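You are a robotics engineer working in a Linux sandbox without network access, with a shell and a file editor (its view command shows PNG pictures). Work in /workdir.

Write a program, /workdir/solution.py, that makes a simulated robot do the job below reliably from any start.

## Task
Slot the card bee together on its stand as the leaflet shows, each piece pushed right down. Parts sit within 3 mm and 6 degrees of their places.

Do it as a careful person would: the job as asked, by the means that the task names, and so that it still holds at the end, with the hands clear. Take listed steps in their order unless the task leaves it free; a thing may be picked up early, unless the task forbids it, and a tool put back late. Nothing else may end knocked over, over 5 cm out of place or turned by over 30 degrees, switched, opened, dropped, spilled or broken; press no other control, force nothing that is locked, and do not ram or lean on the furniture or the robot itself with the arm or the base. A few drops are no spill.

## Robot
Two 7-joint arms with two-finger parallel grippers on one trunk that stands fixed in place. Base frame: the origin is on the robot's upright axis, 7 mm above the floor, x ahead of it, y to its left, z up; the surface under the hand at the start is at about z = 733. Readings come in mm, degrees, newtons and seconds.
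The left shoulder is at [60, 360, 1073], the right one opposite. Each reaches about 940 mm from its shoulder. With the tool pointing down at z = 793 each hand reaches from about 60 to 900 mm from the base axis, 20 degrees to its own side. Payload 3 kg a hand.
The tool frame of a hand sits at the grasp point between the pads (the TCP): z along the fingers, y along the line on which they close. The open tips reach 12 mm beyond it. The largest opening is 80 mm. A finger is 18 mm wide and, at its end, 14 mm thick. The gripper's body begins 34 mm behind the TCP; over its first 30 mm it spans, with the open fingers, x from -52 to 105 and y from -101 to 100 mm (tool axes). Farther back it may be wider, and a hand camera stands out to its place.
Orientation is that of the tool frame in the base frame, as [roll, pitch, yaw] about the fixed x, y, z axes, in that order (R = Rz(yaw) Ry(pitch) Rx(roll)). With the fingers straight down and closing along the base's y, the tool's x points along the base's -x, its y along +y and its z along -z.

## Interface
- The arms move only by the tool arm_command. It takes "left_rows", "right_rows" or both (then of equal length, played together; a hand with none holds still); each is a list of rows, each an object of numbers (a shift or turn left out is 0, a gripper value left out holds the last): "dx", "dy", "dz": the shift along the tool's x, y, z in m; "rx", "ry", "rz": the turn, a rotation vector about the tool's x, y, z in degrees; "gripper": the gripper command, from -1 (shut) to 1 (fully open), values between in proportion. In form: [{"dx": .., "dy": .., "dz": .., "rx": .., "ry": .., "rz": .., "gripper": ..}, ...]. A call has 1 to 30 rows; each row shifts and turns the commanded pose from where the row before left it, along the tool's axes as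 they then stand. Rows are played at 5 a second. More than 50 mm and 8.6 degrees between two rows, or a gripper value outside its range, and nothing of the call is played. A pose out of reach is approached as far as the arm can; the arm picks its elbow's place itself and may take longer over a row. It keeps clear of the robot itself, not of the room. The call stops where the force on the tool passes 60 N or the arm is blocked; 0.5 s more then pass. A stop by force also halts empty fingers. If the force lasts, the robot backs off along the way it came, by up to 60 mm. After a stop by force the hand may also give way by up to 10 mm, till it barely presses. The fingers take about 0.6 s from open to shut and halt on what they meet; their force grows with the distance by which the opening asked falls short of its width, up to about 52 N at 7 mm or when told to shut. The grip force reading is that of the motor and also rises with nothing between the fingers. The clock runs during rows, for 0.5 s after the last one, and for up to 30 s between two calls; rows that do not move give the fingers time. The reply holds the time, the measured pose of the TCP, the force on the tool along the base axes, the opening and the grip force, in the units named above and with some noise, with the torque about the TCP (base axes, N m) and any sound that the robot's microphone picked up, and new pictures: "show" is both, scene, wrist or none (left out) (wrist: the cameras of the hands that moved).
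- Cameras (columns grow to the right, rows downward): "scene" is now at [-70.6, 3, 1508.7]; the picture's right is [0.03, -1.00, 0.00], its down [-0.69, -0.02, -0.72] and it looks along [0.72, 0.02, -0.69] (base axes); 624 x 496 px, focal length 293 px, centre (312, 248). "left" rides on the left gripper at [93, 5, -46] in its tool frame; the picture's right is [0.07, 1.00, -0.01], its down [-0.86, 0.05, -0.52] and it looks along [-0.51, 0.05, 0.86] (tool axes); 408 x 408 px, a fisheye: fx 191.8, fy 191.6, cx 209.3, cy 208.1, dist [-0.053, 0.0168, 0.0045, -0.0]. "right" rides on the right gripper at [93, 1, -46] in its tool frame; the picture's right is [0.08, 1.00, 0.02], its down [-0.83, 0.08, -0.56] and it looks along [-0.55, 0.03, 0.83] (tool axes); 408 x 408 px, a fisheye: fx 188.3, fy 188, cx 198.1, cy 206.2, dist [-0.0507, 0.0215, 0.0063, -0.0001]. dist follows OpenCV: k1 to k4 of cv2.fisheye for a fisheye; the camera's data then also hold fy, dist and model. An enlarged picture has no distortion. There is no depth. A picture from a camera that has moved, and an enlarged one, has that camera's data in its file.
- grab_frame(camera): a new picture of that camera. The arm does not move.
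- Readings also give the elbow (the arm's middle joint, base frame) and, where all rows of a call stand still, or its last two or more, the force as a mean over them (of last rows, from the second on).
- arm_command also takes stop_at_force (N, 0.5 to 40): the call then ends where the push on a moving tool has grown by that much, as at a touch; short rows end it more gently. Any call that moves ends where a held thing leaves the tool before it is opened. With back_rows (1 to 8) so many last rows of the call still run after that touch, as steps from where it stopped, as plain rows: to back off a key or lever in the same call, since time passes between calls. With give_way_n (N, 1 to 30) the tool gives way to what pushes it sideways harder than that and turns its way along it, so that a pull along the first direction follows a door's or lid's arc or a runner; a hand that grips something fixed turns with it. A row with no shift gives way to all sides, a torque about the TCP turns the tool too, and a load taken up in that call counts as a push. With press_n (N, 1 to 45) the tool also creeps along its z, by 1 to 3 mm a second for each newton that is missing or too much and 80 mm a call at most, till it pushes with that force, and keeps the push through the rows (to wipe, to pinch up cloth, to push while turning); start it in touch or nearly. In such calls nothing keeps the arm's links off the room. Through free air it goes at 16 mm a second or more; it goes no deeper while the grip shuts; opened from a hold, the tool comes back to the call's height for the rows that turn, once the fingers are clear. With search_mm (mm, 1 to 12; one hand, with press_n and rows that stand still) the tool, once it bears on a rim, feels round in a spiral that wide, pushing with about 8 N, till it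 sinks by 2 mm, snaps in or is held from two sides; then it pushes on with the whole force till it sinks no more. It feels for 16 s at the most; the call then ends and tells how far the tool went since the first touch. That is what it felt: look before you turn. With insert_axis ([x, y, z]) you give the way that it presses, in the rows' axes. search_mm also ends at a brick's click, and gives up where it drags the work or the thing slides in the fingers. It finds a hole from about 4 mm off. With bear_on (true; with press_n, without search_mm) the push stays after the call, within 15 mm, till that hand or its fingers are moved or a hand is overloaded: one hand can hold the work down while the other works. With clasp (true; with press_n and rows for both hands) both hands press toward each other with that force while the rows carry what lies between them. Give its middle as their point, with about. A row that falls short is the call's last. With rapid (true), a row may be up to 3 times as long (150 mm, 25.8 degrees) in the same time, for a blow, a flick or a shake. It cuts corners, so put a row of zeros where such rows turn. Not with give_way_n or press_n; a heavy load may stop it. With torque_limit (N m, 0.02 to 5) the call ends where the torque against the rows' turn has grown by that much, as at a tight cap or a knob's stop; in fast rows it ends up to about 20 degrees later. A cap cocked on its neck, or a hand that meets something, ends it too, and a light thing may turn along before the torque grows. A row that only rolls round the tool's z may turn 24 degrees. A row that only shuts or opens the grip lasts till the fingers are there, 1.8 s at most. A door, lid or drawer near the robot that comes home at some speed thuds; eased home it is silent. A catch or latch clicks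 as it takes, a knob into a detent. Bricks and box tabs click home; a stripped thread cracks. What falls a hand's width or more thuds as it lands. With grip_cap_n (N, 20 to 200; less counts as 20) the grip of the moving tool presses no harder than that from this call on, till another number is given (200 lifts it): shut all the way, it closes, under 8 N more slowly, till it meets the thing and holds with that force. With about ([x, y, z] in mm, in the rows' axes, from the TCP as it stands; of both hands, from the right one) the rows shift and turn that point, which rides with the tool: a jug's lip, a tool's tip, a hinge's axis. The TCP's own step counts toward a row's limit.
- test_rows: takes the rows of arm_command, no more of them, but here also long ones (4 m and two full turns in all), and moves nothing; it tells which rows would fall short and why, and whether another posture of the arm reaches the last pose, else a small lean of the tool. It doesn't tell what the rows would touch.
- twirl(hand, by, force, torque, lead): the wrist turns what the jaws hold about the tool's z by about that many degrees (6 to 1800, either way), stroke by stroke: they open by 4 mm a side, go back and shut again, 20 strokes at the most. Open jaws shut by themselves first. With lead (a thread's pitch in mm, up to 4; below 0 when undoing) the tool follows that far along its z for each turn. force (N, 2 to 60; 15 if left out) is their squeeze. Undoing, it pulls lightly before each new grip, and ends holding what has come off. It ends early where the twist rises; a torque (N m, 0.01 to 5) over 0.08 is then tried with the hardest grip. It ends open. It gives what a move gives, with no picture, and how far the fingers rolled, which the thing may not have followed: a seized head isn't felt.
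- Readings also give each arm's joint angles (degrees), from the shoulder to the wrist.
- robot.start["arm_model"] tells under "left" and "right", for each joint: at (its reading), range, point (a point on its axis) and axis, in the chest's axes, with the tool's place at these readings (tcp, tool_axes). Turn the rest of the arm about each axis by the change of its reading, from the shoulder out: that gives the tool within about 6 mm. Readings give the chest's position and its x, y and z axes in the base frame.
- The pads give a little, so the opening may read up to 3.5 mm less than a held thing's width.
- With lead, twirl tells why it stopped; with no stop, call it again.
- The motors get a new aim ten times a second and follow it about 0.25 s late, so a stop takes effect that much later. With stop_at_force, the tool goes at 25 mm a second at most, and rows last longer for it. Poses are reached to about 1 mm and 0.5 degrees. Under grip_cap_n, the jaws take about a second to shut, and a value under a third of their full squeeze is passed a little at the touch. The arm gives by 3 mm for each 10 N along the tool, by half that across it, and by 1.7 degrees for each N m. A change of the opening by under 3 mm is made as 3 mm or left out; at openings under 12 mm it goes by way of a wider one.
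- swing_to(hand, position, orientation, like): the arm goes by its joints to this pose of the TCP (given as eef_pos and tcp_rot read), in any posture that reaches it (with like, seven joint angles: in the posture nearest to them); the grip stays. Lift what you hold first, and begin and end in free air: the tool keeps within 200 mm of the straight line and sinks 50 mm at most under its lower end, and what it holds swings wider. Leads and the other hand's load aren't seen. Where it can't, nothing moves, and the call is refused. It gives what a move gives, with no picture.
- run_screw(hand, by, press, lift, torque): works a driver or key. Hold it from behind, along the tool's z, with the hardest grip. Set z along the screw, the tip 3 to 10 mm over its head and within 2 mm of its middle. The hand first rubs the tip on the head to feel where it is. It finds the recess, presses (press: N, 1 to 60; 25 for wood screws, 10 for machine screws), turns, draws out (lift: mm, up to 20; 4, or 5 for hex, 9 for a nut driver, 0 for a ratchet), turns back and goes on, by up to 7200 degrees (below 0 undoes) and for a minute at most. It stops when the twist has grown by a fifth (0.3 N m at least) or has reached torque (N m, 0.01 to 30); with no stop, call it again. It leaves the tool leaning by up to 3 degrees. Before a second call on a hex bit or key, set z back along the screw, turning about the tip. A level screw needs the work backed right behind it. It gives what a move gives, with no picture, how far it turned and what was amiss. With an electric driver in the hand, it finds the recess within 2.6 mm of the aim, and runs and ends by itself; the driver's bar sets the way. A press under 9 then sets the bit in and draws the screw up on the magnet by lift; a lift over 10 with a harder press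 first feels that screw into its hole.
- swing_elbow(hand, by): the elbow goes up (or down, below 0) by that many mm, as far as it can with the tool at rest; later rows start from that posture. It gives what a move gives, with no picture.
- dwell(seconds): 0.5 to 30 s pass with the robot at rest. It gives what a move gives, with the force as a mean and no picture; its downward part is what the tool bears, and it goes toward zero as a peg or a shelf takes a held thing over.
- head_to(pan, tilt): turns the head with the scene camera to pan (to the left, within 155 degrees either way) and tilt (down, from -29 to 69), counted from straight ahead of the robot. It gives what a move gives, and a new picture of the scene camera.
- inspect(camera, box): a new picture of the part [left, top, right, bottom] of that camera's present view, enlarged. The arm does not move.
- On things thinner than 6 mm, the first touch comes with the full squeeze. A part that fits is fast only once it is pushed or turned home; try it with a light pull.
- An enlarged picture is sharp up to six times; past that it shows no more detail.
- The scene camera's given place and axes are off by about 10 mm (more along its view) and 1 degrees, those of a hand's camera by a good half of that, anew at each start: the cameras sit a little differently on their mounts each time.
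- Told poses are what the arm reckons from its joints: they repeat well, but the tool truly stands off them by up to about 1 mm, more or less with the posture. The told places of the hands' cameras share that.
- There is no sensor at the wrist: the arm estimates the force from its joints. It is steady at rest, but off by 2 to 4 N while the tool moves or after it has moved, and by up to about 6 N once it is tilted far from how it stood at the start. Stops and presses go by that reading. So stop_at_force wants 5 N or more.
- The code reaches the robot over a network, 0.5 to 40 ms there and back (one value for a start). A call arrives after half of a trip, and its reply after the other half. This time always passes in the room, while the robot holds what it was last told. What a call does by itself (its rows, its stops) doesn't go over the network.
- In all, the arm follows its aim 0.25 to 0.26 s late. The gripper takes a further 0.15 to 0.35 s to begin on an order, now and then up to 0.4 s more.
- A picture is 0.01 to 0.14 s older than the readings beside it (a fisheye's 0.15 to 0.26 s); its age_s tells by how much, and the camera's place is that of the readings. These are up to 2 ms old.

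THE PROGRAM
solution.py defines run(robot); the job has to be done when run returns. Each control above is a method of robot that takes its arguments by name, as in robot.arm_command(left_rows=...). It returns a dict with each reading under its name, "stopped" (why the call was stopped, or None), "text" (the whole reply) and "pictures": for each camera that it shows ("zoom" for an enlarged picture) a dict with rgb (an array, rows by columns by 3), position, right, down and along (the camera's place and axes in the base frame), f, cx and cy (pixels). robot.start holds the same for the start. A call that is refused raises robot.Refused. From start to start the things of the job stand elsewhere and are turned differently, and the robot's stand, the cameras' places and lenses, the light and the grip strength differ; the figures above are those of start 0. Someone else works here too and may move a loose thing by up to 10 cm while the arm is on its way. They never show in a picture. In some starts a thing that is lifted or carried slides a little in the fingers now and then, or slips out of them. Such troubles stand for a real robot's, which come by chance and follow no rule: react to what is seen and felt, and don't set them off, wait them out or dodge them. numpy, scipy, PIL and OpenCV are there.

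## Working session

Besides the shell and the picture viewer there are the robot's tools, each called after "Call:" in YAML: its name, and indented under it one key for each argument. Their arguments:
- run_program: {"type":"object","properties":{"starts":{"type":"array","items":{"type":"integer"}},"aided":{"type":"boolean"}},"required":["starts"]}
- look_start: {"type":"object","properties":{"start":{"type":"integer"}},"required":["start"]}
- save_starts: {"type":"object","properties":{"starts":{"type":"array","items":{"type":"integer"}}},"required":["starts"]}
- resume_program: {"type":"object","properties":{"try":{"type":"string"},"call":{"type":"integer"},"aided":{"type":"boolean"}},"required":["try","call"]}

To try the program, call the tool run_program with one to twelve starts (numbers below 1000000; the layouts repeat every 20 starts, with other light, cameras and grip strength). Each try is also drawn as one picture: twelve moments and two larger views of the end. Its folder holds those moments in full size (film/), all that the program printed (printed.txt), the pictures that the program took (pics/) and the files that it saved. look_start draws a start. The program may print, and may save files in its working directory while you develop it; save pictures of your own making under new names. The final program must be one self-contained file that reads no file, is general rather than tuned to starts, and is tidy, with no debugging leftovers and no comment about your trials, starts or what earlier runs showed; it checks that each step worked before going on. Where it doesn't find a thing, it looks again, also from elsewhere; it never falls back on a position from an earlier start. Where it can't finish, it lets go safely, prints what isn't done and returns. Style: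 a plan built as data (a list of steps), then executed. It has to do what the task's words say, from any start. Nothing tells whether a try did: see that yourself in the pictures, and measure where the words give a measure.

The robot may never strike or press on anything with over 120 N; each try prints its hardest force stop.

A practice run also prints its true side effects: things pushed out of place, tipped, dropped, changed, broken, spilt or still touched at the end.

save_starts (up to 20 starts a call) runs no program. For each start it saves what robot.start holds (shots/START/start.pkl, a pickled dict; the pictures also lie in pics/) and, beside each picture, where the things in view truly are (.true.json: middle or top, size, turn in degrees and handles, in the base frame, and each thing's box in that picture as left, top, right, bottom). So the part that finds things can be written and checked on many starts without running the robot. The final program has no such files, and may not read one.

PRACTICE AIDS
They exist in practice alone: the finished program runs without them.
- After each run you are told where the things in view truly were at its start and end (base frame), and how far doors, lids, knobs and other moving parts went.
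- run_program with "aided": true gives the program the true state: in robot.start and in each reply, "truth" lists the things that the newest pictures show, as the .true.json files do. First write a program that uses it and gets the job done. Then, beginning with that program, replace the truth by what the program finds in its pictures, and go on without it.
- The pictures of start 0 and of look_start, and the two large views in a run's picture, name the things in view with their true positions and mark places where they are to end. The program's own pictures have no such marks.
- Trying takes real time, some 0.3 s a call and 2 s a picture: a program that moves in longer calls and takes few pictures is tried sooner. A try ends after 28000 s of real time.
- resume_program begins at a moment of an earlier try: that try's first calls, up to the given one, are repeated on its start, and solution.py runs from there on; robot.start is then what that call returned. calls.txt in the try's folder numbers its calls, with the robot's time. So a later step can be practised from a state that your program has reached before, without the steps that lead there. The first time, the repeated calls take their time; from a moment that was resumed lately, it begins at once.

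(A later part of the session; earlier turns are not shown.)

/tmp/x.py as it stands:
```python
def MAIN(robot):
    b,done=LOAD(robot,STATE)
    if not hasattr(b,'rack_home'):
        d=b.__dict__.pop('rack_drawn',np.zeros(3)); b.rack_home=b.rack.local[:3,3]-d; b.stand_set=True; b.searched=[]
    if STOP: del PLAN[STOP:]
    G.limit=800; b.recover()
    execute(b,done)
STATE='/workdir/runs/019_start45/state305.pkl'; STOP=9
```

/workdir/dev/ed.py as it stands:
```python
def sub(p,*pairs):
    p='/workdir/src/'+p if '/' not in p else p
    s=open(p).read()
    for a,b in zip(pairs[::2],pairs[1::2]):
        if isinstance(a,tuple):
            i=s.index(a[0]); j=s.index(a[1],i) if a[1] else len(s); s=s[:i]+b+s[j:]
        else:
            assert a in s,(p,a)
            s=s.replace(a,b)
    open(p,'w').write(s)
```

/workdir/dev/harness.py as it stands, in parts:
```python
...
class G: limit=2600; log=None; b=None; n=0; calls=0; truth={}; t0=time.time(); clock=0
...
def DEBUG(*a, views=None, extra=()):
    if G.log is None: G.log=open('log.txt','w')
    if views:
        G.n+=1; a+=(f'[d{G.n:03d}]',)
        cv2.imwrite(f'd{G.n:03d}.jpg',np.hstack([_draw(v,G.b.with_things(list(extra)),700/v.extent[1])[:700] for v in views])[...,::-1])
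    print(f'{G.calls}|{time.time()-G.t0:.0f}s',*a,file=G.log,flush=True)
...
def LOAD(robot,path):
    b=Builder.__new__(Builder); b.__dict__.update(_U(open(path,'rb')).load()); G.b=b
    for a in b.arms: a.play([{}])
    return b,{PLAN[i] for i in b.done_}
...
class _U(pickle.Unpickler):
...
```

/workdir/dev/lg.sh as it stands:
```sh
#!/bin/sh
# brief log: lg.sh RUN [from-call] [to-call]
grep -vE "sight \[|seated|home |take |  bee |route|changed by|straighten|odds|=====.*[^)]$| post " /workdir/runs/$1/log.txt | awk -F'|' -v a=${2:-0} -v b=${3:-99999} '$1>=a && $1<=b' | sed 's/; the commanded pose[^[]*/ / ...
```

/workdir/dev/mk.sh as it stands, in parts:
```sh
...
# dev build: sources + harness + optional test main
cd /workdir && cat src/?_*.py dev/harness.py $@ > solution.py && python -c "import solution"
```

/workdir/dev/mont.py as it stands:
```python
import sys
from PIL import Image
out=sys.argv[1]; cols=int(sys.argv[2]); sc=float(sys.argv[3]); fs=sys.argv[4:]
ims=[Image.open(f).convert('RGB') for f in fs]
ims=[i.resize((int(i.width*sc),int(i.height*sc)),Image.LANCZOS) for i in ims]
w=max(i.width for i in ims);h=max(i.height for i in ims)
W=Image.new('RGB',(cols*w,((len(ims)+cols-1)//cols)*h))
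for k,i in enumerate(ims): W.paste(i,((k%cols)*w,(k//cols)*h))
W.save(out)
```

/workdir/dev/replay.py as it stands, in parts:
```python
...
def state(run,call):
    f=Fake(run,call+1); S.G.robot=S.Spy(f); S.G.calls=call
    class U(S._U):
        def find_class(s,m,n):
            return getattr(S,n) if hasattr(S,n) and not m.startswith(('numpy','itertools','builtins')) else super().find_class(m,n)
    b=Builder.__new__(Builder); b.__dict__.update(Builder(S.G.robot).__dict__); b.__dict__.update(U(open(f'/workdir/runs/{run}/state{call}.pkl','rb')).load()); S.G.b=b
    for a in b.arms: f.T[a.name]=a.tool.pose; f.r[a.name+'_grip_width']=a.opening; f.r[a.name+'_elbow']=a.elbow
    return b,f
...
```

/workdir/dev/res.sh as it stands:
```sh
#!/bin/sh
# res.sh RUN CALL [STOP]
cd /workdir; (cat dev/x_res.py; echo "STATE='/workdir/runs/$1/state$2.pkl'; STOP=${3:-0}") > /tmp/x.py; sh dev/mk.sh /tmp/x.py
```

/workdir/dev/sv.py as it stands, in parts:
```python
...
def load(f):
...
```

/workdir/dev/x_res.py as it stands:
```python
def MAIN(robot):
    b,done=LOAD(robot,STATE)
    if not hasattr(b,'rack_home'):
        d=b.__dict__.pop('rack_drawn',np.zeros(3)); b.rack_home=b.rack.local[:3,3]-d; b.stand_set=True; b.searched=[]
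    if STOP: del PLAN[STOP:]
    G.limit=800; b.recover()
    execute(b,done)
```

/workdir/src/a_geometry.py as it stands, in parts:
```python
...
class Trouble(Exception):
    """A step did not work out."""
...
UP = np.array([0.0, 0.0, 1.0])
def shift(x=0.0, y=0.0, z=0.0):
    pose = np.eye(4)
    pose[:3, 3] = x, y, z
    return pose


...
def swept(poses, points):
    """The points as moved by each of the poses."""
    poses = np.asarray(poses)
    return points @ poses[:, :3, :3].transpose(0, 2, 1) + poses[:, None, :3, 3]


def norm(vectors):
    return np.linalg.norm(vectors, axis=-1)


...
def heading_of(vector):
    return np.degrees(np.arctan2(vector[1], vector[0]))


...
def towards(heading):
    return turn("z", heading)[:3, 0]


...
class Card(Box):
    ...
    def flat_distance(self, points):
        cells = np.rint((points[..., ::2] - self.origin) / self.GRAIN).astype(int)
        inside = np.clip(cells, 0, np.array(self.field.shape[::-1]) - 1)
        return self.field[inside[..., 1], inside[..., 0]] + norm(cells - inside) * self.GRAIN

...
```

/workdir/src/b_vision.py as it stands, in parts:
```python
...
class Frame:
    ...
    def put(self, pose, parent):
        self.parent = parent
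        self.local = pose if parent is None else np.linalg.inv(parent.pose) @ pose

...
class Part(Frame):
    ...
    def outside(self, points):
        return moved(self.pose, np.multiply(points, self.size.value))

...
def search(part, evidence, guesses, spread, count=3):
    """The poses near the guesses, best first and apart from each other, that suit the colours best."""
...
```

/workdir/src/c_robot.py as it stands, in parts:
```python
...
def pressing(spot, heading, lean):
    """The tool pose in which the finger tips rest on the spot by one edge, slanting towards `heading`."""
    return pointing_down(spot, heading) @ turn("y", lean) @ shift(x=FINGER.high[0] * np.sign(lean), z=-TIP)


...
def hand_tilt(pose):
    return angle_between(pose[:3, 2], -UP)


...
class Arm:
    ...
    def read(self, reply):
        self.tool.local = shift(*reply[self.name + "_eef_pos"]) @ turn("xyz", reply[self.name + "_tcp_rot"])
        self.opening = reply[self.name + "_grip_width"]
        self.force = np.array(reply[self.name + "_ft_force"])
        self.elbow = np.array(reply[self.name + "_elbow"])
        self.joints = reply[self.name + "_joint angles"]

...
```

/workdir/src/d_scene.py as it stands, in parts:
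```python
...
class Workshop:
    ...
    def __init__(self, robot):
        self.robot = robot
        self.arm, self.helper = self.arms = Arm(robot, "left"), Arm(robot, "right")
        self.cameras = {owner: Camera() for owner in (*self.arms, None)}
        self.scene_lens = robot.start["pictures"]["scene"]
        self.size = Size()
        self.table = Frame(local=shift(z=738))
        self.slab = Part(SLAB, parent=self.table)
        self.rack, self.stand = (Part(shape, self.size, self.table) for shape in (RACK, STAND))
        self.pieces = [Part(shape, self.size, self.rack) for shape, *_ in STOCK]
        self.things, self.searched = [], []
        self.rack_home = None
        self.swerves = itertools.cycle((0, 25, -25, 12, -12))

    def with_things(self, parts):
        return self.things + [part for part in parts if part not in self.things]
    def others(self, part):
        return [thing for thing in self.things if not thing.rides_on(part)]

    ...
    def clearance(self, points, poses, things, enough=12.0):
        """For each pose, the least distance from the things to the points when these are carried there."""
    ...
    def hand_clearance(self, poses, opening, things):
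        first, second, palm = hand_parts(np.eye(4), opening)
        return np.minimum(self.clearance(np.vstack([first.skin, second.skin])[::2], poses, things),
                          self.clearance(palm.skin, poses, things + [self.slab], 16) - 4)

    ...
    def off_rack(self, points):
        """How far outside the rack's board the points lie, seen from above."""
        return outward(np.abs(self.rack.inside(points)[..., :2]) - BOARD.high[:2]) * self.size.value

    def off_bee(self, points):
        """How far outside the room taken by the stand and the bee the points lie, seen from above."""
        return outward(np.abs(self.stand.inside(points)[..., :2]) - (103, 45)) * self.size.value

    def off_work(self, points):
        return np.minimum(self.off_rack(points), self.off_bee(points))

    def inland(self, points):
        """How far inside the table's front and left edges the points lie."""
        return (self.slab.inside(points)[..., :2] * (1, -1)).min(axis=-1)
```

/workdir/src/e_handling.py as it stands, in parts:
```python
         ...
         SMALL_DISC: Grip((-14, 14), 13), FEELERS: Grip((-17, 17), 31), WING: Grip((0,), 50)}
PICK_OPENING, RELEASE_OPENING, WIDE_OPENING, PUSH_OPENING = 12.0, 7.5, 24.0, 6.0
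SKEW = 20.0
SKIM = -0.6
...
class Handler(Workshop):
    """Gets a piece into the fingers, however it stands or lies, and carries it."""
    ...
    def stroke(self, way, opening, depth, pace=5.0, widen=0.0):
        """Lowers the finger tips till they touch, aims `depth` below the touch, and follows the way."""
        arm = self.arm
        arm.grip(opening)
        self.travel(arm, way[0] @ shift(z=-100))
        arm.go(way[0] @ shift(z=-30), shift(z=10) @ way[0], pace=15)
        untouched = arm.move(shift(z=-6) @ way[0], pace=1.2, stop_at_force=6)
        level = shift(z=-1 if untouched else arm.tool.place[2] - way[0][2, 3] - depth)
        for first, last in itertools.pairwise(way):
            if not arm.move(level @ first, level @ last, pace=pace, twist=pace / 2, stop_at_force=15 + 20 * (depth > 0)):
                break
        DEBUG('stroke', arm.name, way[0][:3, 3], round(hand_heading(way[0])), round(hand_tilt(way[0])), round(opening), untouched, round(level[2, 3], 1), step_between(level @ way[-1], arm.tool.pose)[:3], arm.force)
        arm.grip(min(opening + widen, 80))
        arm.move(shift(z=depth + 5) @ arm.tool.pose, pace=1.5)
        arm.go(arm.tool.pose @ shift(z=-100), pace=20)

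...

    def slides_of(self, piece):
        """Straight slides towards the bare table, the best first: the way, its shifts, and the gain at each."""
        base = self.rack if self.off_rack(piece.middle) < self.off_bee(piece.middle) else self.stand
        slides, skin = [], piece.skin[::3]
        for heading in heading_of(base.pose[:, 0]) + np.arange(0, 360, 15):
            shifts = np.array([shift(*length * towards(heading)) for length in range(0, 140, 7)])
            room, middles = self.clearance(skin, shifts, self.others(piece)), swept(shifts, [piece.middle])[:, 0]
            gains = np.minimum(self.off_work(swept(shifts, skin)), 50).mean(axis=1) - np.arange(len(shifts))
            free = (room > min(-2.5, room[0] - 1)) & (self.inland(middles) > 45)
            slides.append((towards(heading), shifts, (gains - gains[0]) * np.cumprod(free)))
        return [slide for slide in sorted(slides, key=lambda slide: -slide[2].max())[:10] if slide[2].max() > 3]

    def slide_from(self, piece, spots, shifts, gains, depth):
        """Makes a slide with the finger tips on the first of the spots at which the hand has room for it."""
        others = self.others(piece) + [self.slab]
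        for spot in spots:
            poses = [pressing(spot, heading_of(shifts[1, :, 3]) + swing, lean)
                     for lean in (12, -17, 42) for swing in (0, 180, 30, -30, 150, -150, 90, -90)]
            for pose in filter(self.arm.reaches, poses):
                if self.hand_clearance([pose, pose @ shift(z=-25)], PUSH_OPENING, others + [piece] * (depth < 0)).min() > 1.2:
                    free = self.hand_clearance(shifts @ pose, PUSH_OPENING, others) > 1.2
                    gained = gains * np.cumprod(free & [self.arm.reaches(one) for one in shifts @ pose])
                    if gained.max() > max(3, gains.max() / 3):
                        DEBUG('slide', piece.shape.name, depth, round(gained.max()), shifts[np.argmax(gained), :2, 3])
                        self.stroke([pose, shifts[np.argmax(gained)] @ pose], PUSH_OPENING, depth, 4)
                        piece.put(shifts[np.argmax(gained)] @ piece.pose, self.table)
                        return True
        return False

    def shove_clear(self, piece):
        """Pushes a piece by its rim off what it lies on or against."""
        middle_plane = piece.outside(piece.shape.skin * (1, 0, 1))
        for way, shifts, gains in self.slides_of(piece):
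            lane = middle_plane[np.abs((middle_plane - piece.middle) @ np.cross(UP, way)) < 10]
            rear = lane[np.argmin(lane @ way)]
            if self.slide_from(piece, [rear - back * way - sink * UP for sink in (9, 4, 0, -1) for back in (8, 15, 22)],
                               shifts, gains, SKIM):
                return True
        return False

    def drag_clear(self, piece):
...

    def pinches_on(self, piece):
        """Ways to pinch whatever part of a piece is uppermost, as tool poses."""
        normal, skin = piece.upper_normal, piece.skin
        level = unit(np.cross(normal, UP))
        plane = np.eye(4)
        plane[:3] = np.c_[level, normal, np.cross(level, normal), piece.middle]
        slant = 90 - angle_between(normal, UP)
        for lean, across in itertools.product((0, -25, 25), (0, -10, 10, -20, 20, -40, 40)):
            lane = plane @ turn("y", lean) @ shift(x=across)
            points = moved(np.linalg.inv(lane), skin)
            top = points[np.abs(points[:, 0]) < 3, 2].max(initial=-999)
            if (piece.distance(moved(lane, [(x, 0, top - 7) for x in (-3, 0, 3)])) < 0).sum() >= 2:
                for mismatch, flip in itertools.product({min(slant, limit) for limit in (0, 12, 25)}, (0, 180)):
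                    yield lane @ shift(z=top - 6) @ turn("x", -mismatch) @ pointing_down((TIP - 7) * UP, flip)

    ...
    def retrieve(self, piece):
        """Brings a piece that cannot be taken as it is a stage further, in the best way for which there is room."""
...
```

View /tmp/m.jpg

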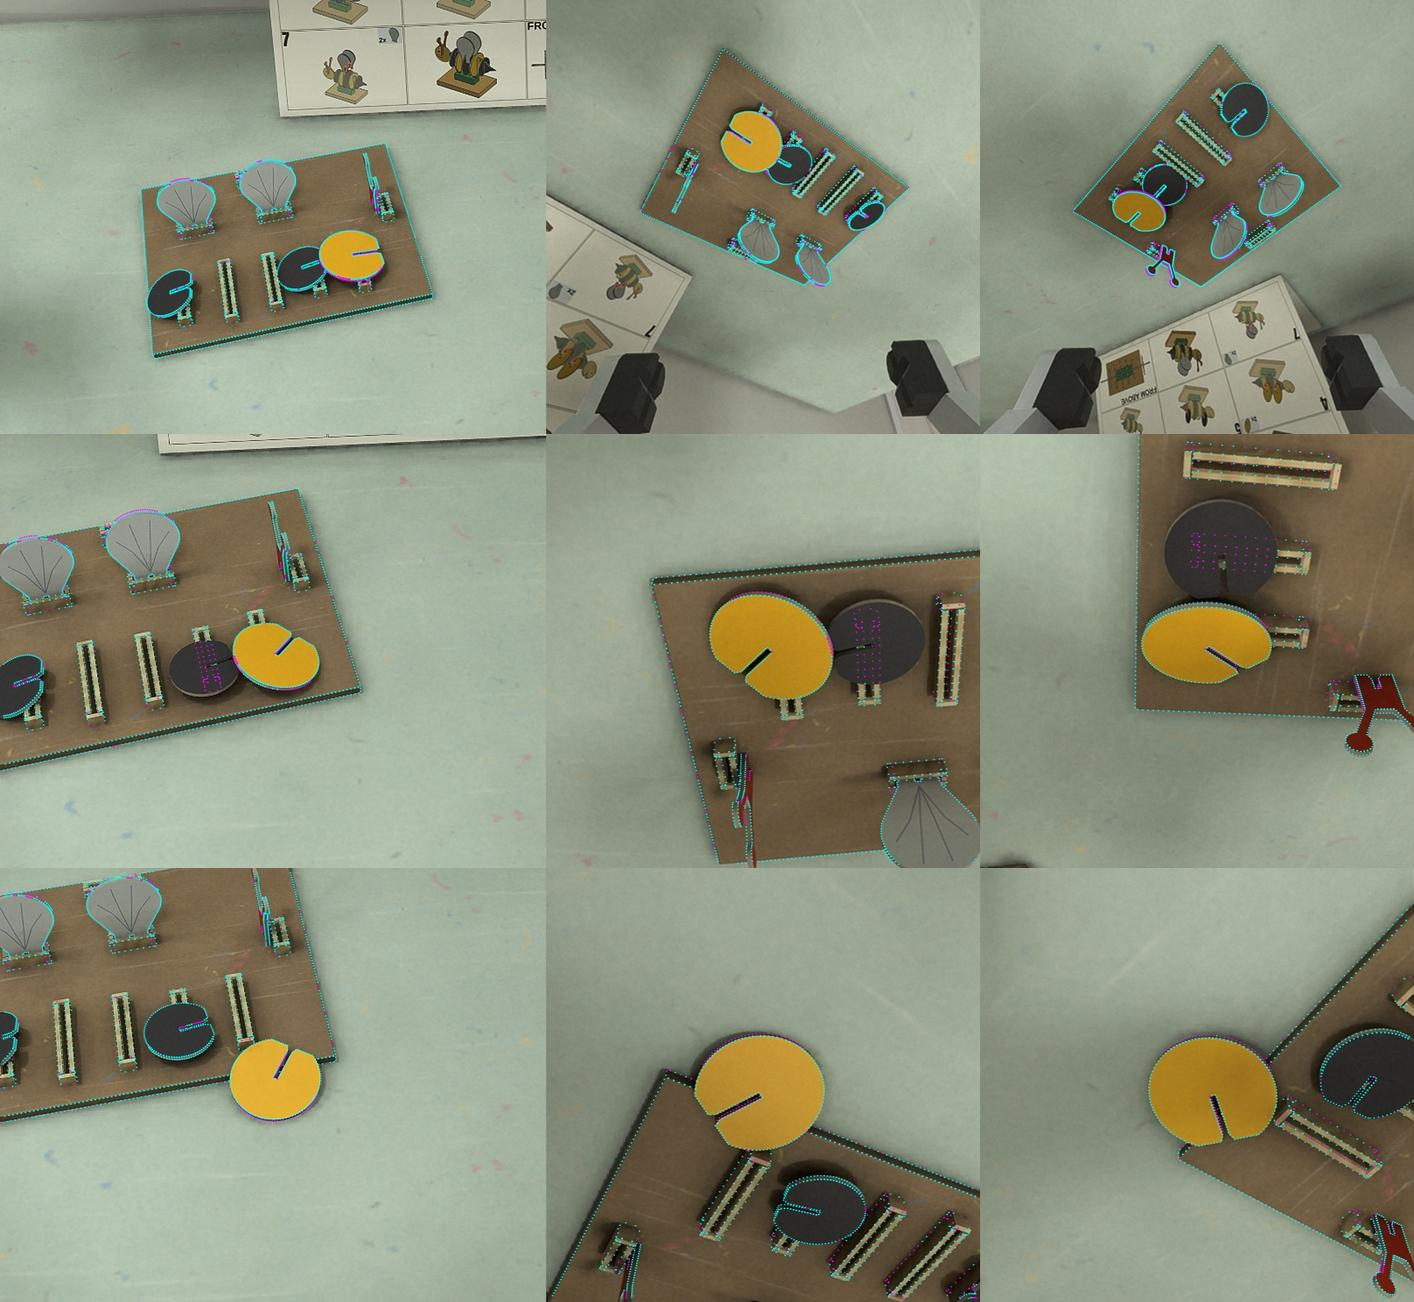

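```bash
cd /workdir && ls runs/021_start105 | grep -v -E "^d[0-9]|state" | tr '\n' ' '; for r in runs/01[4-9]_* runs/02[0-7]_*; do echo "$r $(grep END $r/log.txt | cut -d' ' -f3-6) $(ls $r/pics/*true.json 2>/dev/null | head -1)"; done; python - <<'E'
import json,glob
f=glob.glob('/workdir/shots/2/pics/*scene.true.json')[0]; d=json.load(open(f)); T=d['things'] if isinstance(d,dict) else d
for t in T[:2]: print(t)
E
```

```text
calls.txt film film.png log.txt pics printed.txt solution.py start.pkl runs/014_start0  
runs/015_start13 k 0.927 z 735.1 
runs/015_start2 k 0.959 z 740.3 
runs/015_start29 k 0.97 z 748.4 
runs/015_start4 k 1.008 z 738.6 
runs/016_start4 k 1.008 z 738.6 
runs/017_start4 k 1.008 z 738.6 
runs/018_start4 k 1.008 z 738.6 
runs/019_start41 k 0.978 z 749.9 
runs/019_start43 k 0.96 z 731.9 
runs/019_start45 k 0.931 z 733.2 
runs/019_start47 k 1.067 z 735.1 
runs/020_start43 k 0.96 z 731.9 
runs/021_start101 k 0.972 z 754.6 
runs/021_start103 k 0.958 z 732.9 
runs/021_start105 k 0.928 z 732.4 
runs/021_start107 k 1.065 z 735.5 
runs/021_start108 k 0.928 z 736.4 
runs/021_start110 k 0.934 z 732.5 
runs/022_start103 k 0.958 z 732.9 
runs/023_start108 k 0.928 z 736.4 
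runs/024_start108 k 0.928 z 736.4 
runs/025_start108 k 0.928 z 736.4 
runs/026_start110 k 0.934 z 733.1 
runs/027_start45 k 0.931 z 733.2 
{'name': 'bee stand', 'centre': [724.0, -183.0, 755.0], 'size': [135.0, 87.0, 31.0], 'yaw': -76.0, 'tilt': 0, 'foot_top_z': [739.0, 770.0], 'box': [340, 246, 374, 264]}
{'name': 'card bee body', 'centre': [858.0, 87.0, 789.0], 'size': [194.0, 3.0, 85.0], 'yaw': -105.0, 'tilt': 0, 'foot_top_z': [747.0, 832.0], 'box': [283, 219, 319, 234]}
```

```bash
cd /workdir && export OMP_NUM_THREADS=1 && python - <<'E'
import sys; sys.path.insert(0,'dev')
from ed import sub
sub('e_handling.py',
('    def slides_of','    def pinches_on'),
'''    def slides_of(self, piece):
        """Straight slides towards the bare table, the better ones first: the way, its shifts, and the gain at each."""
        base = self.rack if self.off_rack(piece.middle) < self.off_bee(piece.middle) else self.stand
        slides, skin = [], piece.skin[::3]
        for heading in heading_of(base.pose[:, 0]) + np.arange(0, 360, 15):
            shifts = np.array([shift(*length * towards(heading)) for length in range(0, 150, 6)])
            room, middles = self.clearance(skin, shifts, self.others(piece)), swept(shifts, [piece.middle])[:, 0]
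            gains = np.minimum(self.off_work(swept(shifts, skin)), 50).mean(axis=1) - np.arange(len(shifts))
            free = (room > min(-2.5, room[0] - 1)) & (self.inland(middles) > 45)
            slides.append((towards(heading), shifts, (gains - gains[0]) * np.cumprod(free)))
        slides.sort(key=lambda slide: -slide[2].max() * self.variety.uniform(0.8, 1))
        return [slide for slide in slides[:8] if slide[2].max() > 3]

    def slide_from(self, piece, spots, shifts, gains, opening, depth, overlap=0):
        """Makes a slide with the finger tips on the first of the spots at which the hand has room for it."""
        def has_room(poses, things):
            return (self.hand_clearance(poses, opening, things + [self.slab]) > 1.2) & [*map(self.arm.reaches, poses)]

        for lean in (12 * (depth > 0), -20, 20, -42, 42):
            poses = np.array([pressing(spot, heading_of(shifts[1, :, 3]) + swing, lean)
                              for swing in (0, 180, 30, -150, -30, 150, 90, -90) for spot in spots])
            for pose in poses[has_room(poses, self.others(piece) + [piece] * (depth < 0))][:6]:
                met = self.hand_clearance(shifts[:6] @ shift(z=overlap) @ pose, opening, [piece]) < 0.3
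                way = shifts @ shifts[np.argmax(met)] @ pose
                gained = gains * np.cumprod(has_room([pose @ shift(z=-25), *way], self.others(piece)))[1:] * met.any()
                if gained.max() > max(3, gains.max() / 3):
                    DEBUG('slide', piece.shape.name, depth, overlap, lean, round(gained.max()), shifts[np.argmax(gained), :2, 3])
                    self.stroke([pose, way[np.argmax(gained)]], opening, depth, 4)
                    piece.put(shifts[np.argmax(gained)] @ piece.pose, self.table)
                    return True
        return False

    def shove_clear(self, piece):
        """Pushes a piece by its rim off what it lies on or against, with the tips as far down as there is room."""
        middle_plane, slides = piece.outside(piece.shape.skin * (1, 0, 1)), self.slides_of(piece)
        for few, sink, opening in itertools.product((slides[:3], slides[3:]), (18, 12, 7, 3, 0, -1), PUSH_OPENINGS):
            for way, shifts, gains in few:
                lane = middle_plane[np.abs((middle_plane - piece.middle) @ np.cross(UP, way)) < 10]
                rear = lane[lane @ way < (lane @ way).min() + 3].mean(axis=0)
                spots = [rear - back * way - sink * UP for back in (14, 22, 7)]
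                if self.slide_from(piece, spots, shifts, gains, opening, SKIM, max(sink, 0) / 3):
                    return True
        return False

    def drag_clear(self, piece):
        """Draws a piece a short way by a light press on its face, where its rim is out of reach."""
        faces = piece.shape.faces
        inner = (faces.normals @ piece.pose[2, :3] > 0.6) & (piece.shape.solids[0].flat_distance(faces.points) < -4)
        spots = piece.outside(faces.points[inner])
        spots = spots[np.argsort(norm(spots - piece.middle) + 4 * spots[:, 2])][::len(spots) // 8 + 1]
        return inner.any() and any(self.slide_from(piece, spots, shifts[:6], gains[:6], min(PUSH_OPENINGS), 3)
                                   for _, shifts, gains in self.slides_of(piece)[:4])

''',
'PICK_OPENING, RELEASE_OPENING, WIDE_OPENING, PUSH_OPENING = 12.0, 7.5, 24.0, 6.0','PICK_OPENING, RELEASE_OPENING, WIDE_OPENING, PUSH_OPENINGS = 12.0, 7.5, 24.0, (20.0, 6.0)',
'shift(z=-1 if untouched','shift(z=-2 if untouched')
sub('d_scene.py','        self.swerves = itertools.cycle((0, 25, -25, 12, -12))\n','        self.swerves = itertools.cycle((0, 25, -25, 12, -12))\n        self.variety = np.random.default_rng(0)\n')
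sub('dev/harness.py',"b.__dict__.update(_U(open(path,'rb')).load()); G.b=b","b.variety=np.random.default_rng(0); b.__dict__.update(_U(open(path,'rb')).load()); G.b=b")
E
sh dev/mk.sh; cat > /tmp/t7.py <<'E'
"""what would retrieve do in a saved state"""
import sys,time; sys.path.insert(0,'/workdir/dev')
from replay import *
for i in sys.argv[3]:
    b,f=state(sys.argv[1],int(sys.argv[2]))
    for a in b.arms: a.joints=[0]*7
    def take(s,p,h,o): print('take',hand_tilt(p.pose@h)); raise Trouble('ok')
    Handler.take=take
    p=b.pieces[int(i)]; t=time.process_time(); print(p.shape.name,p.middle,p.upper_normal,p in b.things)
    try: b.retrieve(p)
    except Trouble as e: print(e)
    print(f'{time.process_time()-t:.0f}s')
E
python /tmp/t7.py 019_start45 305 578;  python /tmp/t7.py 027_start45 381 578; python /tmp/t7.py 019_start47 529 6;  python /tmp/t7.py 026_start110 43 2
```

```text
yellow disc [ 496.7 -180.6  810. ] [ 0.5 -0.9  0. ] True
there is no room for the fingers at the yellow disc
38s
small black disc [565.4 169.4 750.8] [-0.1  0.2  1. ] True
309|45s slide small black disc -0.6 0.0 20 84 [-126.    -0.2]
316|45s stroke left [601.6 171.8 768. ] 30 20 6 True -2.0 [-0.  0.  0.] [0. 0. 0.]
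8s
small black disc [536.2 289.6 751.1] [-0.1  0.3  0.9] True
309|49s slide small black disc -0.6 1.0 0 34 [12.4 46.4]
315|49s stroke left [521.6 246.  767.3] -135 0 20 True -2.0 [ 0. -0.  0.] [0. 0. 0.]
3s
yellow disc [ 497.1 -180.2  809.2] [-0.5  0.9  0. ] True
there is no room for the fingers at the yellow disc
34s
small black disc [537.8 157.5 752.2] [ 0. -0.  1.] True
381|38s slide small black disc -0.6 0.0 -20 69 [-107.9    5. ]
388|38s stroke left [590.  154.9 766.6] 177 20 20 True -2.0 [ 0. -0.  0.] [0. 0. 0.]
4s
small black disc [530.1 291.6 750.9] [-0.1  0.4  0.9] True
381|41s slide small black disc -0.6 1.0 0 34 [14.5 45.7]
387|41s stroke left [513.2 248.8 767.3] -138 0 20 True -2.0 [-0.  0.  0.] [0. 0. 0.]
3s
large black disc [572.2 160.8 757.5] [0.  0.3 0.9] True
533|35s slide large black disc 3 0 12 24 [-29.5  -5.3]
539|35s stroke left [552.1 161.6 775.7] 100 12 6 True -2.0 [-0.  0.  0.] [0. 0. 0.]
35sTraceback (most recent call last):
  File "/tmp/t7.py", line 5, in <module>
    b,f=state(sys.argv[1],int(sys.argv[2]))
        ~~~~~^^^^^^^^^^^^^^^^^^^^^^^^^^^^^^
  File "/workdir/dev/replay.py", line 38, in state
    b=Builder.__new__(Builder); b.__dict__.update(Builder(S.G.robot).__dict__); b.__dict__.update(U(open(f'/workdir/runs/{run}/state{call}.pkl','rb')).load()); S.G.b=b
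                                                  ~~~~~~~^^^^^^^^^^^
  File "/workdir/solution.py", line 1769, in __init__
    super().__init__(robot)
    ~~~~~~~~~~~~~~~~^^^^^^^
  File "/workdir/solution.py", line 860, in __init__
    self.arm, self.helper = self.arms = Arm(robot, "left"), Arm(robot, "right")
                                        ~~~^^^^^^^^^^^^^^^
  File "/workdir/solution.py", line 728, in __init__
    self.lens = robot.start["pictures"][name]
                ~~~~~~~~~~~~~~~~~~~~~~~^^^^^^
KeyError: 'left'
```

```bash
cd /workdir && sed -i 's/(20.0, 6.0)/(26.0, 6.0)/' src/e_handling.py && grep -E "seek|refind rack" runs/019_start47/log.txt | awk -F'|' '$1>474 && $1<=529' | cut -c1-200; f=$(grep -E "seek" runs/019_start47/log.txt | awk -F'|' '$1>474 && $1<=529' | tail -1 | grep -o "d[0-9][0-9][0-9]"); python dev/mont.py /tmp/m.jpg 1 0.6 runs/019_start47/$f.jpg; sh dev/res.sh 019_start45 305 9
```

```text
494|973s refind rack [644.7 180.6 735.1] [0.77, 0.74, 0.83, 0.83, 0.88, 0.75, 0.95] [d051]
505|989s seek large black disc [600.  176.  746.1] [572.2 160.8 757.5] [0.03, 0.32, 0.95] 0.90043795 [d052]
513|1004s seek small black disc [600.  120.  746.1] [578.5 124.7 757.2] [-0.08, 0.62, 0.78] 0.59975016 [d053]
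521|1019s seek small black disc [552.  112.  802.1] [564.  125.8 776.9] [-0.37, -0.37, 0.85] 0.3360812 [d054]
529|1032s seek small black disc [ 496.  -256.   738.1] [ 512.8 -220.7  726.2] [-0.62, -0.03, 0.79] 0.5526174 [d055]
```

View /tmp/m.jpg

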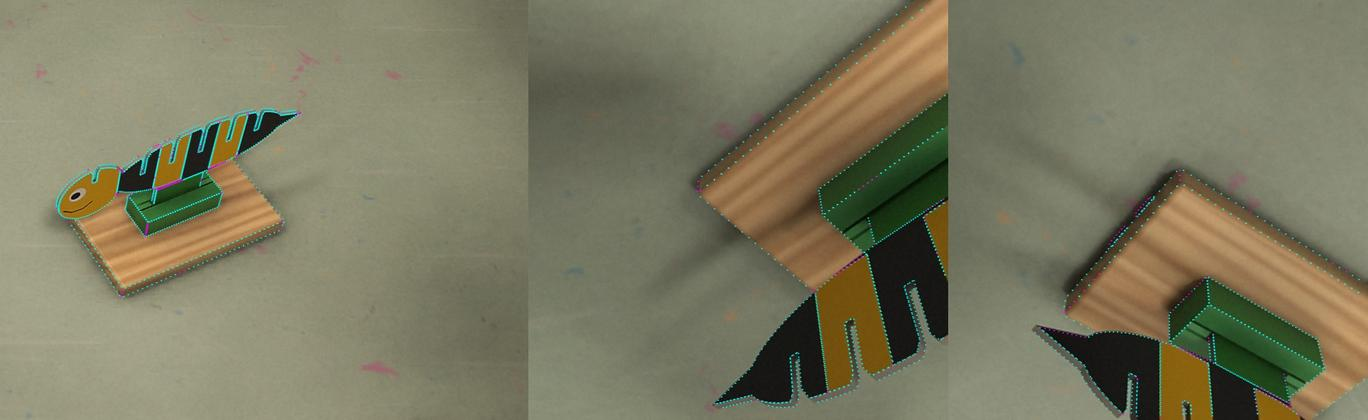

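Call:
resume_program:
  try: "019_start45"
  call: 305

```text
start 45: the program ran to its end; ended at 1745 s after 755 calls; force stops 0; side effects: none; picture: runs/028_start45/film.png
truly, at the start (base frame, mm): bee stand middle [646.0, -96.0, 747.0], turned -96.0 degrees; card bee body middle [696.0, 231.0, 780.0], turned -76.0 degrees; small black card disc middle [542.0, 269.0, 762.0], turned 89.0 degrees; yellow card disc middle [554.0, 200.0, 769.0], turned 104.0 degrees; large black card disc middle [544.0, 241.0, 772.0], turned 104.0 degrees; yellow card disc middle [582.0, 108.0, 769.0], turned 99.0 degrees; small black card disc middle [570.0, 148.0, 762.0], turned 98.0 degrees; card wing middle [626.0, 285.0, 777.0], turned -76.0 degrees; card wing middle [644.0, 208.0, 777.0], turned -76.0 degrees; card feeler piece middle [654.0, 107.0, 768.0], turned 108.0 degrees; bee parts rack middle [613.0, 200.0, 743.0], turned -76.0 degrees; bee leaflet middle [907.0, 16.0, 864.0], turned -87.0 degrees; crimper frame middle [835.0, -132.0, 1412.0], turned -86.0 degrees; top plate middle [809.0, -328.0, 1376.0], turned -86.0 degrees
truly, at the end (base frame, mm): bee stand middle [501.0, -190.0, 747.0], turned -65.0 degrees; card bee body middle [501.0, -189.0, 786.0], turned -65.0 degrees; small black card disc middle [492.0, 265.0, 749.0], turned -89.0 degrees; yellow card disc middle [496.0, -180.0, 804.0], turned 118.0 degrees; large black card disc middle [506.0, -200.0, 804.0], turned 115.0 degrees; yellow card disc middle [377.0, 348.0, 733.0], turned 91.0 degrees; small black card disc middle [492.0, 141.0, 748.0], turned -89.0 degrees; card wing middle [573.0, 236.0, 777.0], turned -89.0 degrees; card wing middle [577.0, 158.0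, 777.0], turned -89.0 degrees; card feeler piece middle [564.0, 58.0, 768.0], turned 95.0 degrees
rear yellow disc: the yellow disc does not come free
rear yellow disc: the yellow disc did not slide along
rear yellow disc: the left arm fell short of its aim
rear yellow disc: the left arm fell short of its aim
rear yellow disc: the left arm fell short of its aim
rear yellow disc: the left arm fell short of its aim
rear yellow disc: the left arm fell short of its aim
rear yellow disc: the left arm fell short of its aim
Not done: rear yellow disc; front small disc
```

```bash
cd /workdir; sh dev/lg.sh 028_start45 | grep -vE "miss|refind|edge|stroke" | cut -c1-130 | head -90
```

```text
42|46s seek yellow disc [ 512. -176. 800.2] [ 496.9 -180.3 809.7] [-0.46, 0.89, 0.0] 0.9620752334594727 [d003]
54|64s slide yellow disc -0.6 0.0 0 76 [ 31.1 -115.9]
102|122s seek yellow disc [576. 120. 760.2] [578.9 122.2 753.4] [0.02, -0.07, 1.0] 0.8330888152122498 [d008]
102|126s slide yellow disc -0.6 0.0 0 27 [ 42.4 -42.4]
147|190s seek yellow disc [584. 120. 760.2] [584.1 118. 752.7] [-0, -0.01, 1.0] 0.8139334321022034 [d011]
147|195s slide yellow disc -0.6 0.0 -20 76 [-114.2 -66.1]
195|268s seek yellow disc [504. 96. 752.2] [505. 96.2 747.7] [-0.39, -0.07, 0.92] 0.854136049747467 [d014]
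195|270s slide yellow disc -0.6 4.0 0 43 [-71.1 -11.4]
242|334s seek yellow disc [480. 96. 752.2] [485.6 91.3 740.5] [-0.17, -0.03, 0.99] 0.8397659063339233 [d017]
242|338s slide yellow disc -0.6 1.0 0 26 [-53.3 -8.6]
287|411s seek yellow disc [424. 88. 752.2] [423.4 87.6 740.3] [-0.17, -0, 0.99] 0.8357213735580444 [d020]
287|416s slide yellow disc -0.6 1.0 0 26 [-54. -1.1]
334|485s seek yellow disc [400. 96. 736.2] [405.6 89.8 735.2] [-0, 0, 1.0] 0.8307028412818909 [d023]
334|485s TROUBLE the yellow disc does not come free
334|485s ===== rear yellow disc (recover)
369|530s seek yellow disc [408. 96. 736.2] [404.9 89.2 735.1] [-0, -0, 1.0] 0.8492271304130554 [d026]
381|563s push yellow disc [404.9 89.2 734.7] [377.8 347.8 734.7] 0
400|603s lying [ -1.2 -3.1 -16.3] 0.58 [d029]
400|603s TROUBLE the yellow disc did not slide along
400|603s ===== rear yellow disc (recover)
440|650s seek yellow disc [376. 352. 736.2] [375.1 348.1 735.8] [-0, -0, 1.0] 0.8324280381202698 [d032]
450|660s push yellow disc [375.1 348.1 734.7] [405.2 381.6 734.7] 79
455|665s ! arm_command {} left hand out of reach, approached as far as the arm can: row 3 (row 3: joint 4 at its end (1 is at the 
455|665s TROUBLE the left arm fell short of its aim
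455|665s ===== rear yellow disc (recover)
499|713s seek yellow disc [376. 352. 736.2] [374.9 348.1 735.7] [-0, -0, 1.0] 0.8248142004013062 [d037]
510|724s push yellow disc [374.9 348.1 734.7] [405. 381.6 734.7] 79
515|729s ! arm_command {} left hand out of reach, approached as far as the arm can: row 3 (row 3: joint 4 at its end (1 is at the 
515|729s TROUBLE the left arm fell short of its aim
515|729s ===== rear yellow disc (recover)
560|780s seek yellow disc [376. 352. 736.2] [375.1 348.2 735.7] [-0, -0, 1.0] 0.8309648036956787 [d042]
570|792s push yellow disc [375.1 348.2 734.7] [405.2 381.7 734.7] 79
575|797s ! arm_command {} left hand out of reach, approached as far as the arm can: row 3 (row 3: joint 4 at its end (1 is at the 
575|797s TROUBLE the left arm fell short of its aim
575|797s ===== rear yellow disc (recover)
618|847s seek yellow disc [376. 352. 736.2] [375.2 348.3 735.7] [-0, -0, 1.0] 0.8411677479743958 [d047]
629|860s push yellow disc [375.2 348.3 734.7] [405.3 381.7 734.7] 79
634|865s ! arm_command {} left hand out of reach, approached as far as the arm can: row 3 (row 3: joint 4 at its end (1 is at the 
634|865s TROUBLE the left arm fell short of its aim
634|865s ===== rear yellow disc (recover)
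677|916s seek yellow disc [376. 352. 736.2] [375.2 348. 735.8] [-0, -0, 1.0] 0.8332965970039368 [d052]
687|926s push yellow disc [375.2 348. 734.7] [405.4 381.5 734.7] 79
692|931s ! arm_command {} left hand out of reach, approached as far as the arm can: row 3 (row 3: joint 4 at its end (1 is at the 
692|931s TROUBLE the left arm fell short of its aim
692|931s ===== rear yellow disc (recover)
735|978s seek yellow disc [376. 352. 736.2] [375.1 348.2 735.7] [-0, -0, 1.0] 0.8346102833747864 [d057]
745|987s push yellow disc [375.1 348.2 734.7] [405.2 381.7 734.7] 79
750|993s ! arm_command {} left hand out of reach, approached as far as the arm can: row 3 (row 3: joint 4 at its end (1 is at the 
750|993s TROUBLE the left arm fell short of its aim
755|999s END k 0.931 z 733.2 slab [168.1 809.3 733.2] 4.0 cpu 206
```

```bash
cd /workdir && grep -E "stroke|refind rack" runs/028_start45/log.txt | cut -c1-130 | head -15; grep "  !" runs/028_start45/log.txt | head -1 | cut -c1-600; python dev/mont.py /tmp/m.jpg 1 0.55 runs/028_start45/d008.jpg runs/028_start45/d020.jpg;  python dev/mont.py /tmp/m2.jpg 2 0.6 runs/028_start45/d029.jpg
```

```text
30|28s refind rack [613.4 197.5 733.2] [0.89, 0.85, 0.86, 0.83, 0.82, 0.85, 0.94] [d002]
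61|77s stroke left [565.4 171.7 770.6] -105 0 26 True -2.0 [-1.  -0.7  1.1] [ 1.7 -0.4  1.3]
89|104s refind rack [613.3 197.6 733.2] [0.83, 0.85, 0.87, 0.82, 0.75, 0.95] [d007]
108|143s stroke left [543.1 158.7 767.3] 165 0 26 True -2.0 [-0.4  0.6  0.9] [ 1.1 -0.1  2.1]
135|171s refind rack [613.9 197.5 733.2] [0.84, 0.82, 0.82, 0.81, 0.79, 0.93] [d010]
154|221s stroke left [622.1 135.8 767.5] -180 20 26 True -2.0 [-1.1 -1.3 -0.8] [ 1.9 -2.5  4.1]
182|248s refind rack [596.2 177.2 733.2] [0.83, 0.84, 0.78, 0.8, 0.9, 0.9] [d013]
201|284s stroke left [546.3 100.6 759.5] -171 0 26 True -2.0 [-0.5 -0.8 -0.6] [ 1.8 -1.1  3.1]
229|313s refind rack [595.7 177.  733.2] [0.86, 0.85, 0.82, 0.79, 0.9, 0.93] [d016]
248|360s stroke left [528.9  99.1 754.6] -171 0 26 True -2.0 [ 0.2 -0.1  1.4] [ 0.8 -1.   5.9]
275|392s refind rack [544.4 157.2 733.2] [0.88, 0.85, 0.86, 0.85, 0.89, 0.94] [d019]
293|434s stroke left [467.4  89.3 754.5] -179 0 26 False -2.6 [-0.9 -0.1 -0.5] [ 1.7 -0.7  4.3]
320|464s refind rack [544.7 157.5 733.2] [0.89, 0.85, 0.89, 0.82, 0.92, 0.93] [d022]
355|510s refind rack [543.9 156.8 733.2] [0.89, 0.84, 0.86, 0.82, 0.89, 0.92] [d025]
394|599s stroke left [387.7  59.3 746.7] 60 0 54 False -2.0 [ 0.4 -0.2  0.6] [ 1.1 -0.9  2. ]
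292|429s   ! arm_command {'stop_at_force': 6} left joints allow a turn about the tool's z of: [290.0, -130.0] stopped in row 13 (left hand): the force on the tool changed by as much as was asked; the commanded pose now lies on the row's line, as far along as the tool got [466.9, 88.6, 751.3] [1.0, -0.4, 3.1] 25.6
```

View /tmp/m.jpg

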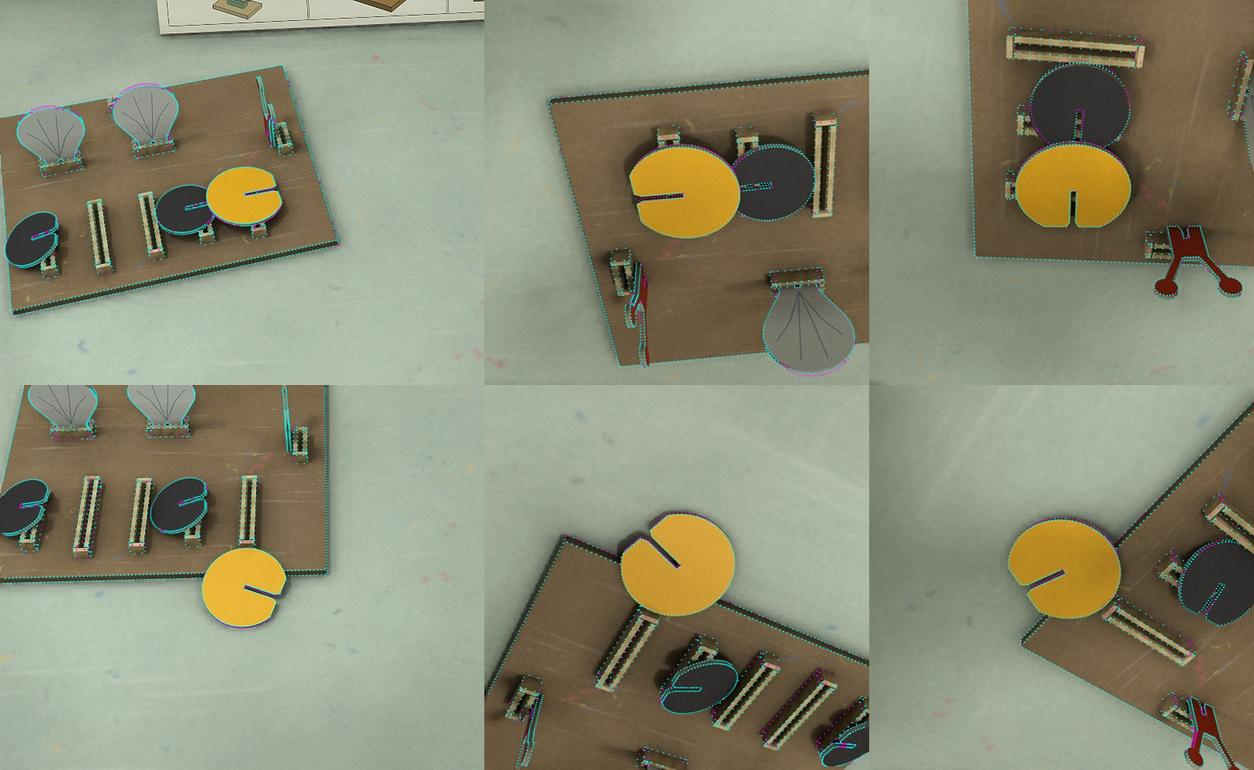

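View /tmp/m2.jpg

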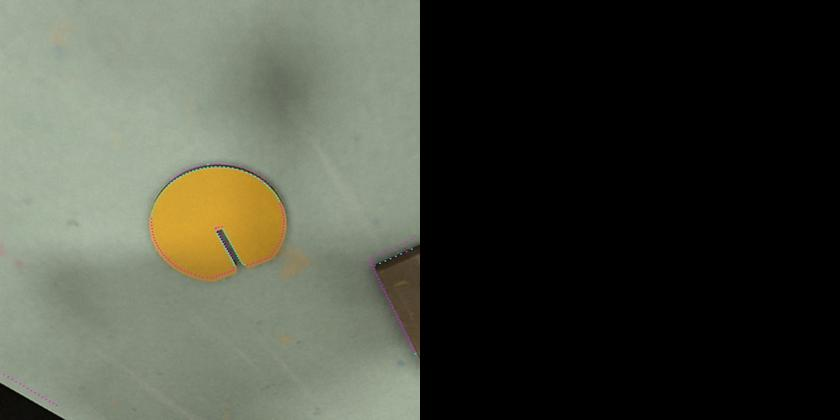

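Call:
save_starts:
  starts: [29,41,43,45,47,101,103,105,107,108,110]

```text
shots/29: start.pkl, pics/000_scene.true.json, pics/000_right.true.json, pics/000_left.true.json
shots/41: start.pkl, pics/000_scene.true.json, pics/000_right.true.json, pics/000_left.true.json
shots/43: start.pkl, pics/000_scene.true.json, pics/000_right.true.json, pics/000_left.true.json
shots/45: start.pkl, pics/000_scene.true.json, pics/000_right.true.json, pics/000_left.true.json
shots/47: start.pkl, pics/000_scene.true.json, pics/000_right.true.json, pics/000_left.true.json
shots/101: start.pkl, pics/000_scene.true.json, pics/000_right.true.json, pics/000_left.true.json
shots/103: start.pkl, pics/000_scene.true.json, pics/000_right.true.json, pics/000_left.true.json
shots/105: start.pkl, pics/000_scene.true.json, pics/000_right.true.json, pics/000_left.true.json
shots/107: start.pkl, pics/000_scene.true.json, pics/000_right.true.json, pics/000_left.true.json
shots/108: start.pkl, pics/000_scene.true.json, pics/000_right.true.json, pics/000_left.true.json
shots/110: start.pkl, pics/000_scene.true.json, pics/000_right.true.json, pics/000_left.true.json
```

```bash
cd /workdir && grep "out of reach" runs/028_start45/log.txt | head -1 | cut -c1-600; python - <<'E'
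import json,glob,re
for r in sorted(glob.glob('/workdir/runs/015*')+glob.glob('/workdir/runs/019*')+glob.glob('/workdir/runs/021*')):
    n=r.split('start')[1]; m=re.search(r'END k (\S+) z (\S+)',open(r+'/log.txt').read()); k,z=map(float,m.groups())
    f=glob.glob(f'/workdir/shots/{n}/pics/*scene.true.json')[0]; d=json.load(open(f)); T=d['things'] if isinstance(d,dict) else d
    g={t['name']:t for t in T}; s=lambda n:max(g[n]['size'][:2])/k if n in g else 0
    print(n,k,'rack %.1f stand %.1f body %.1f yellow %.1f large %.1f small %.1f wing %.1f'%tuple(map(s,('bee parts rack','bee stand','card bee body','yellow card disc','large black card disc','small black card disc','card wing'))),'dz',round(z-g['bee parts rack']['foot_top_z'][0],1))
E
```

```text
455|665s   ! arm_command {} left hand out of reach, approached as far as the arm can: row 3 (row 3: joint 4 at its end (1 is at the shoulder); short by 5.0 mm and 0.0 degrees) left joints allow a turn about the tool's z of: [70.0, -270.0] [352.3, 339.7, 810.7] [1.6, -1.2, 2.7] 57.8 [-179.7, 0.1, 23.7] [70.8, -1.2, -70.3, 173.7, -11.3, 7.1, -144.6]
13 0.927 rack 283.7 stand 141.3 body 205.0 yellow 69.0 large 76.6 small 53.9 wing 58.3 dz 3.1
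2 0.959 rack 281.5 stand 140.8 body 202.3 yellow 67.8 large 76.1 small 54.2 wing 58.4 dz 1.3
29 0.97 rack 281.4 stand 140.2 body 203.1 yellow 68.0 large 76.3 small 53.6 wing 57.7 dz 1.4
4 1.008 rack 281.7 stand 140.9 body 203.4 yellow 68.5 large 76.4 small 53.6 wing 57.5 dz 1.6
41 0.978 rack 280.2 stand 140.1 body 202.5 yellow 67.5 large 75.7 small 54.2 wing 58.3 dz 0.9
43 0.96 rack 281.2 stand 140.6 body 203.1 yellow 67.7 large 76.0 small 54.2 wing 58.3 dz 0.9
45 0.931 rack 279.3 stand 139.6 body 201.9 yellow 67.7 large 76.3 small 53.7 wing 58.0 dz 1.2
47 1.067 rack 281.2 stand 140.6 body 203.4 yellow 68.4 large 75.9 small 54.4 wing 58.1 dz 2.1
101 0.972 rack 281.9 stand 140.9 body 203.7 yellow 67.9 large 76.1 small 54.5 wing 58.6 dz 5.6
103 0.958 rack 281.8 stand 140.9 body 203.5 yellow 67.8 large 76.2 small 54.3 wing 58.5 dz 1.9
105 0.928 rack 280.2 stand 140.1 body 202.6 yellow 67.9 large 76.5 small 53.9 wing 58.2 dz 0.4
107 1.065 rack 281.7 stand 140.8 body 203.8 yellow 68.5 large 76.1 small 54.5 wing 58.2 dz 2.5
108 0.928 rack 280.2 stand 140.1 body 202.6 yellow 67.9 large 76.5 small 53.9 wing 58.2 dz 2.4
110 0.934 rack 280.5 stand 140.3 body 202.4 yellow 67.5 large 76.0 small 53.5 wing 57.8 dz 1.5
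```

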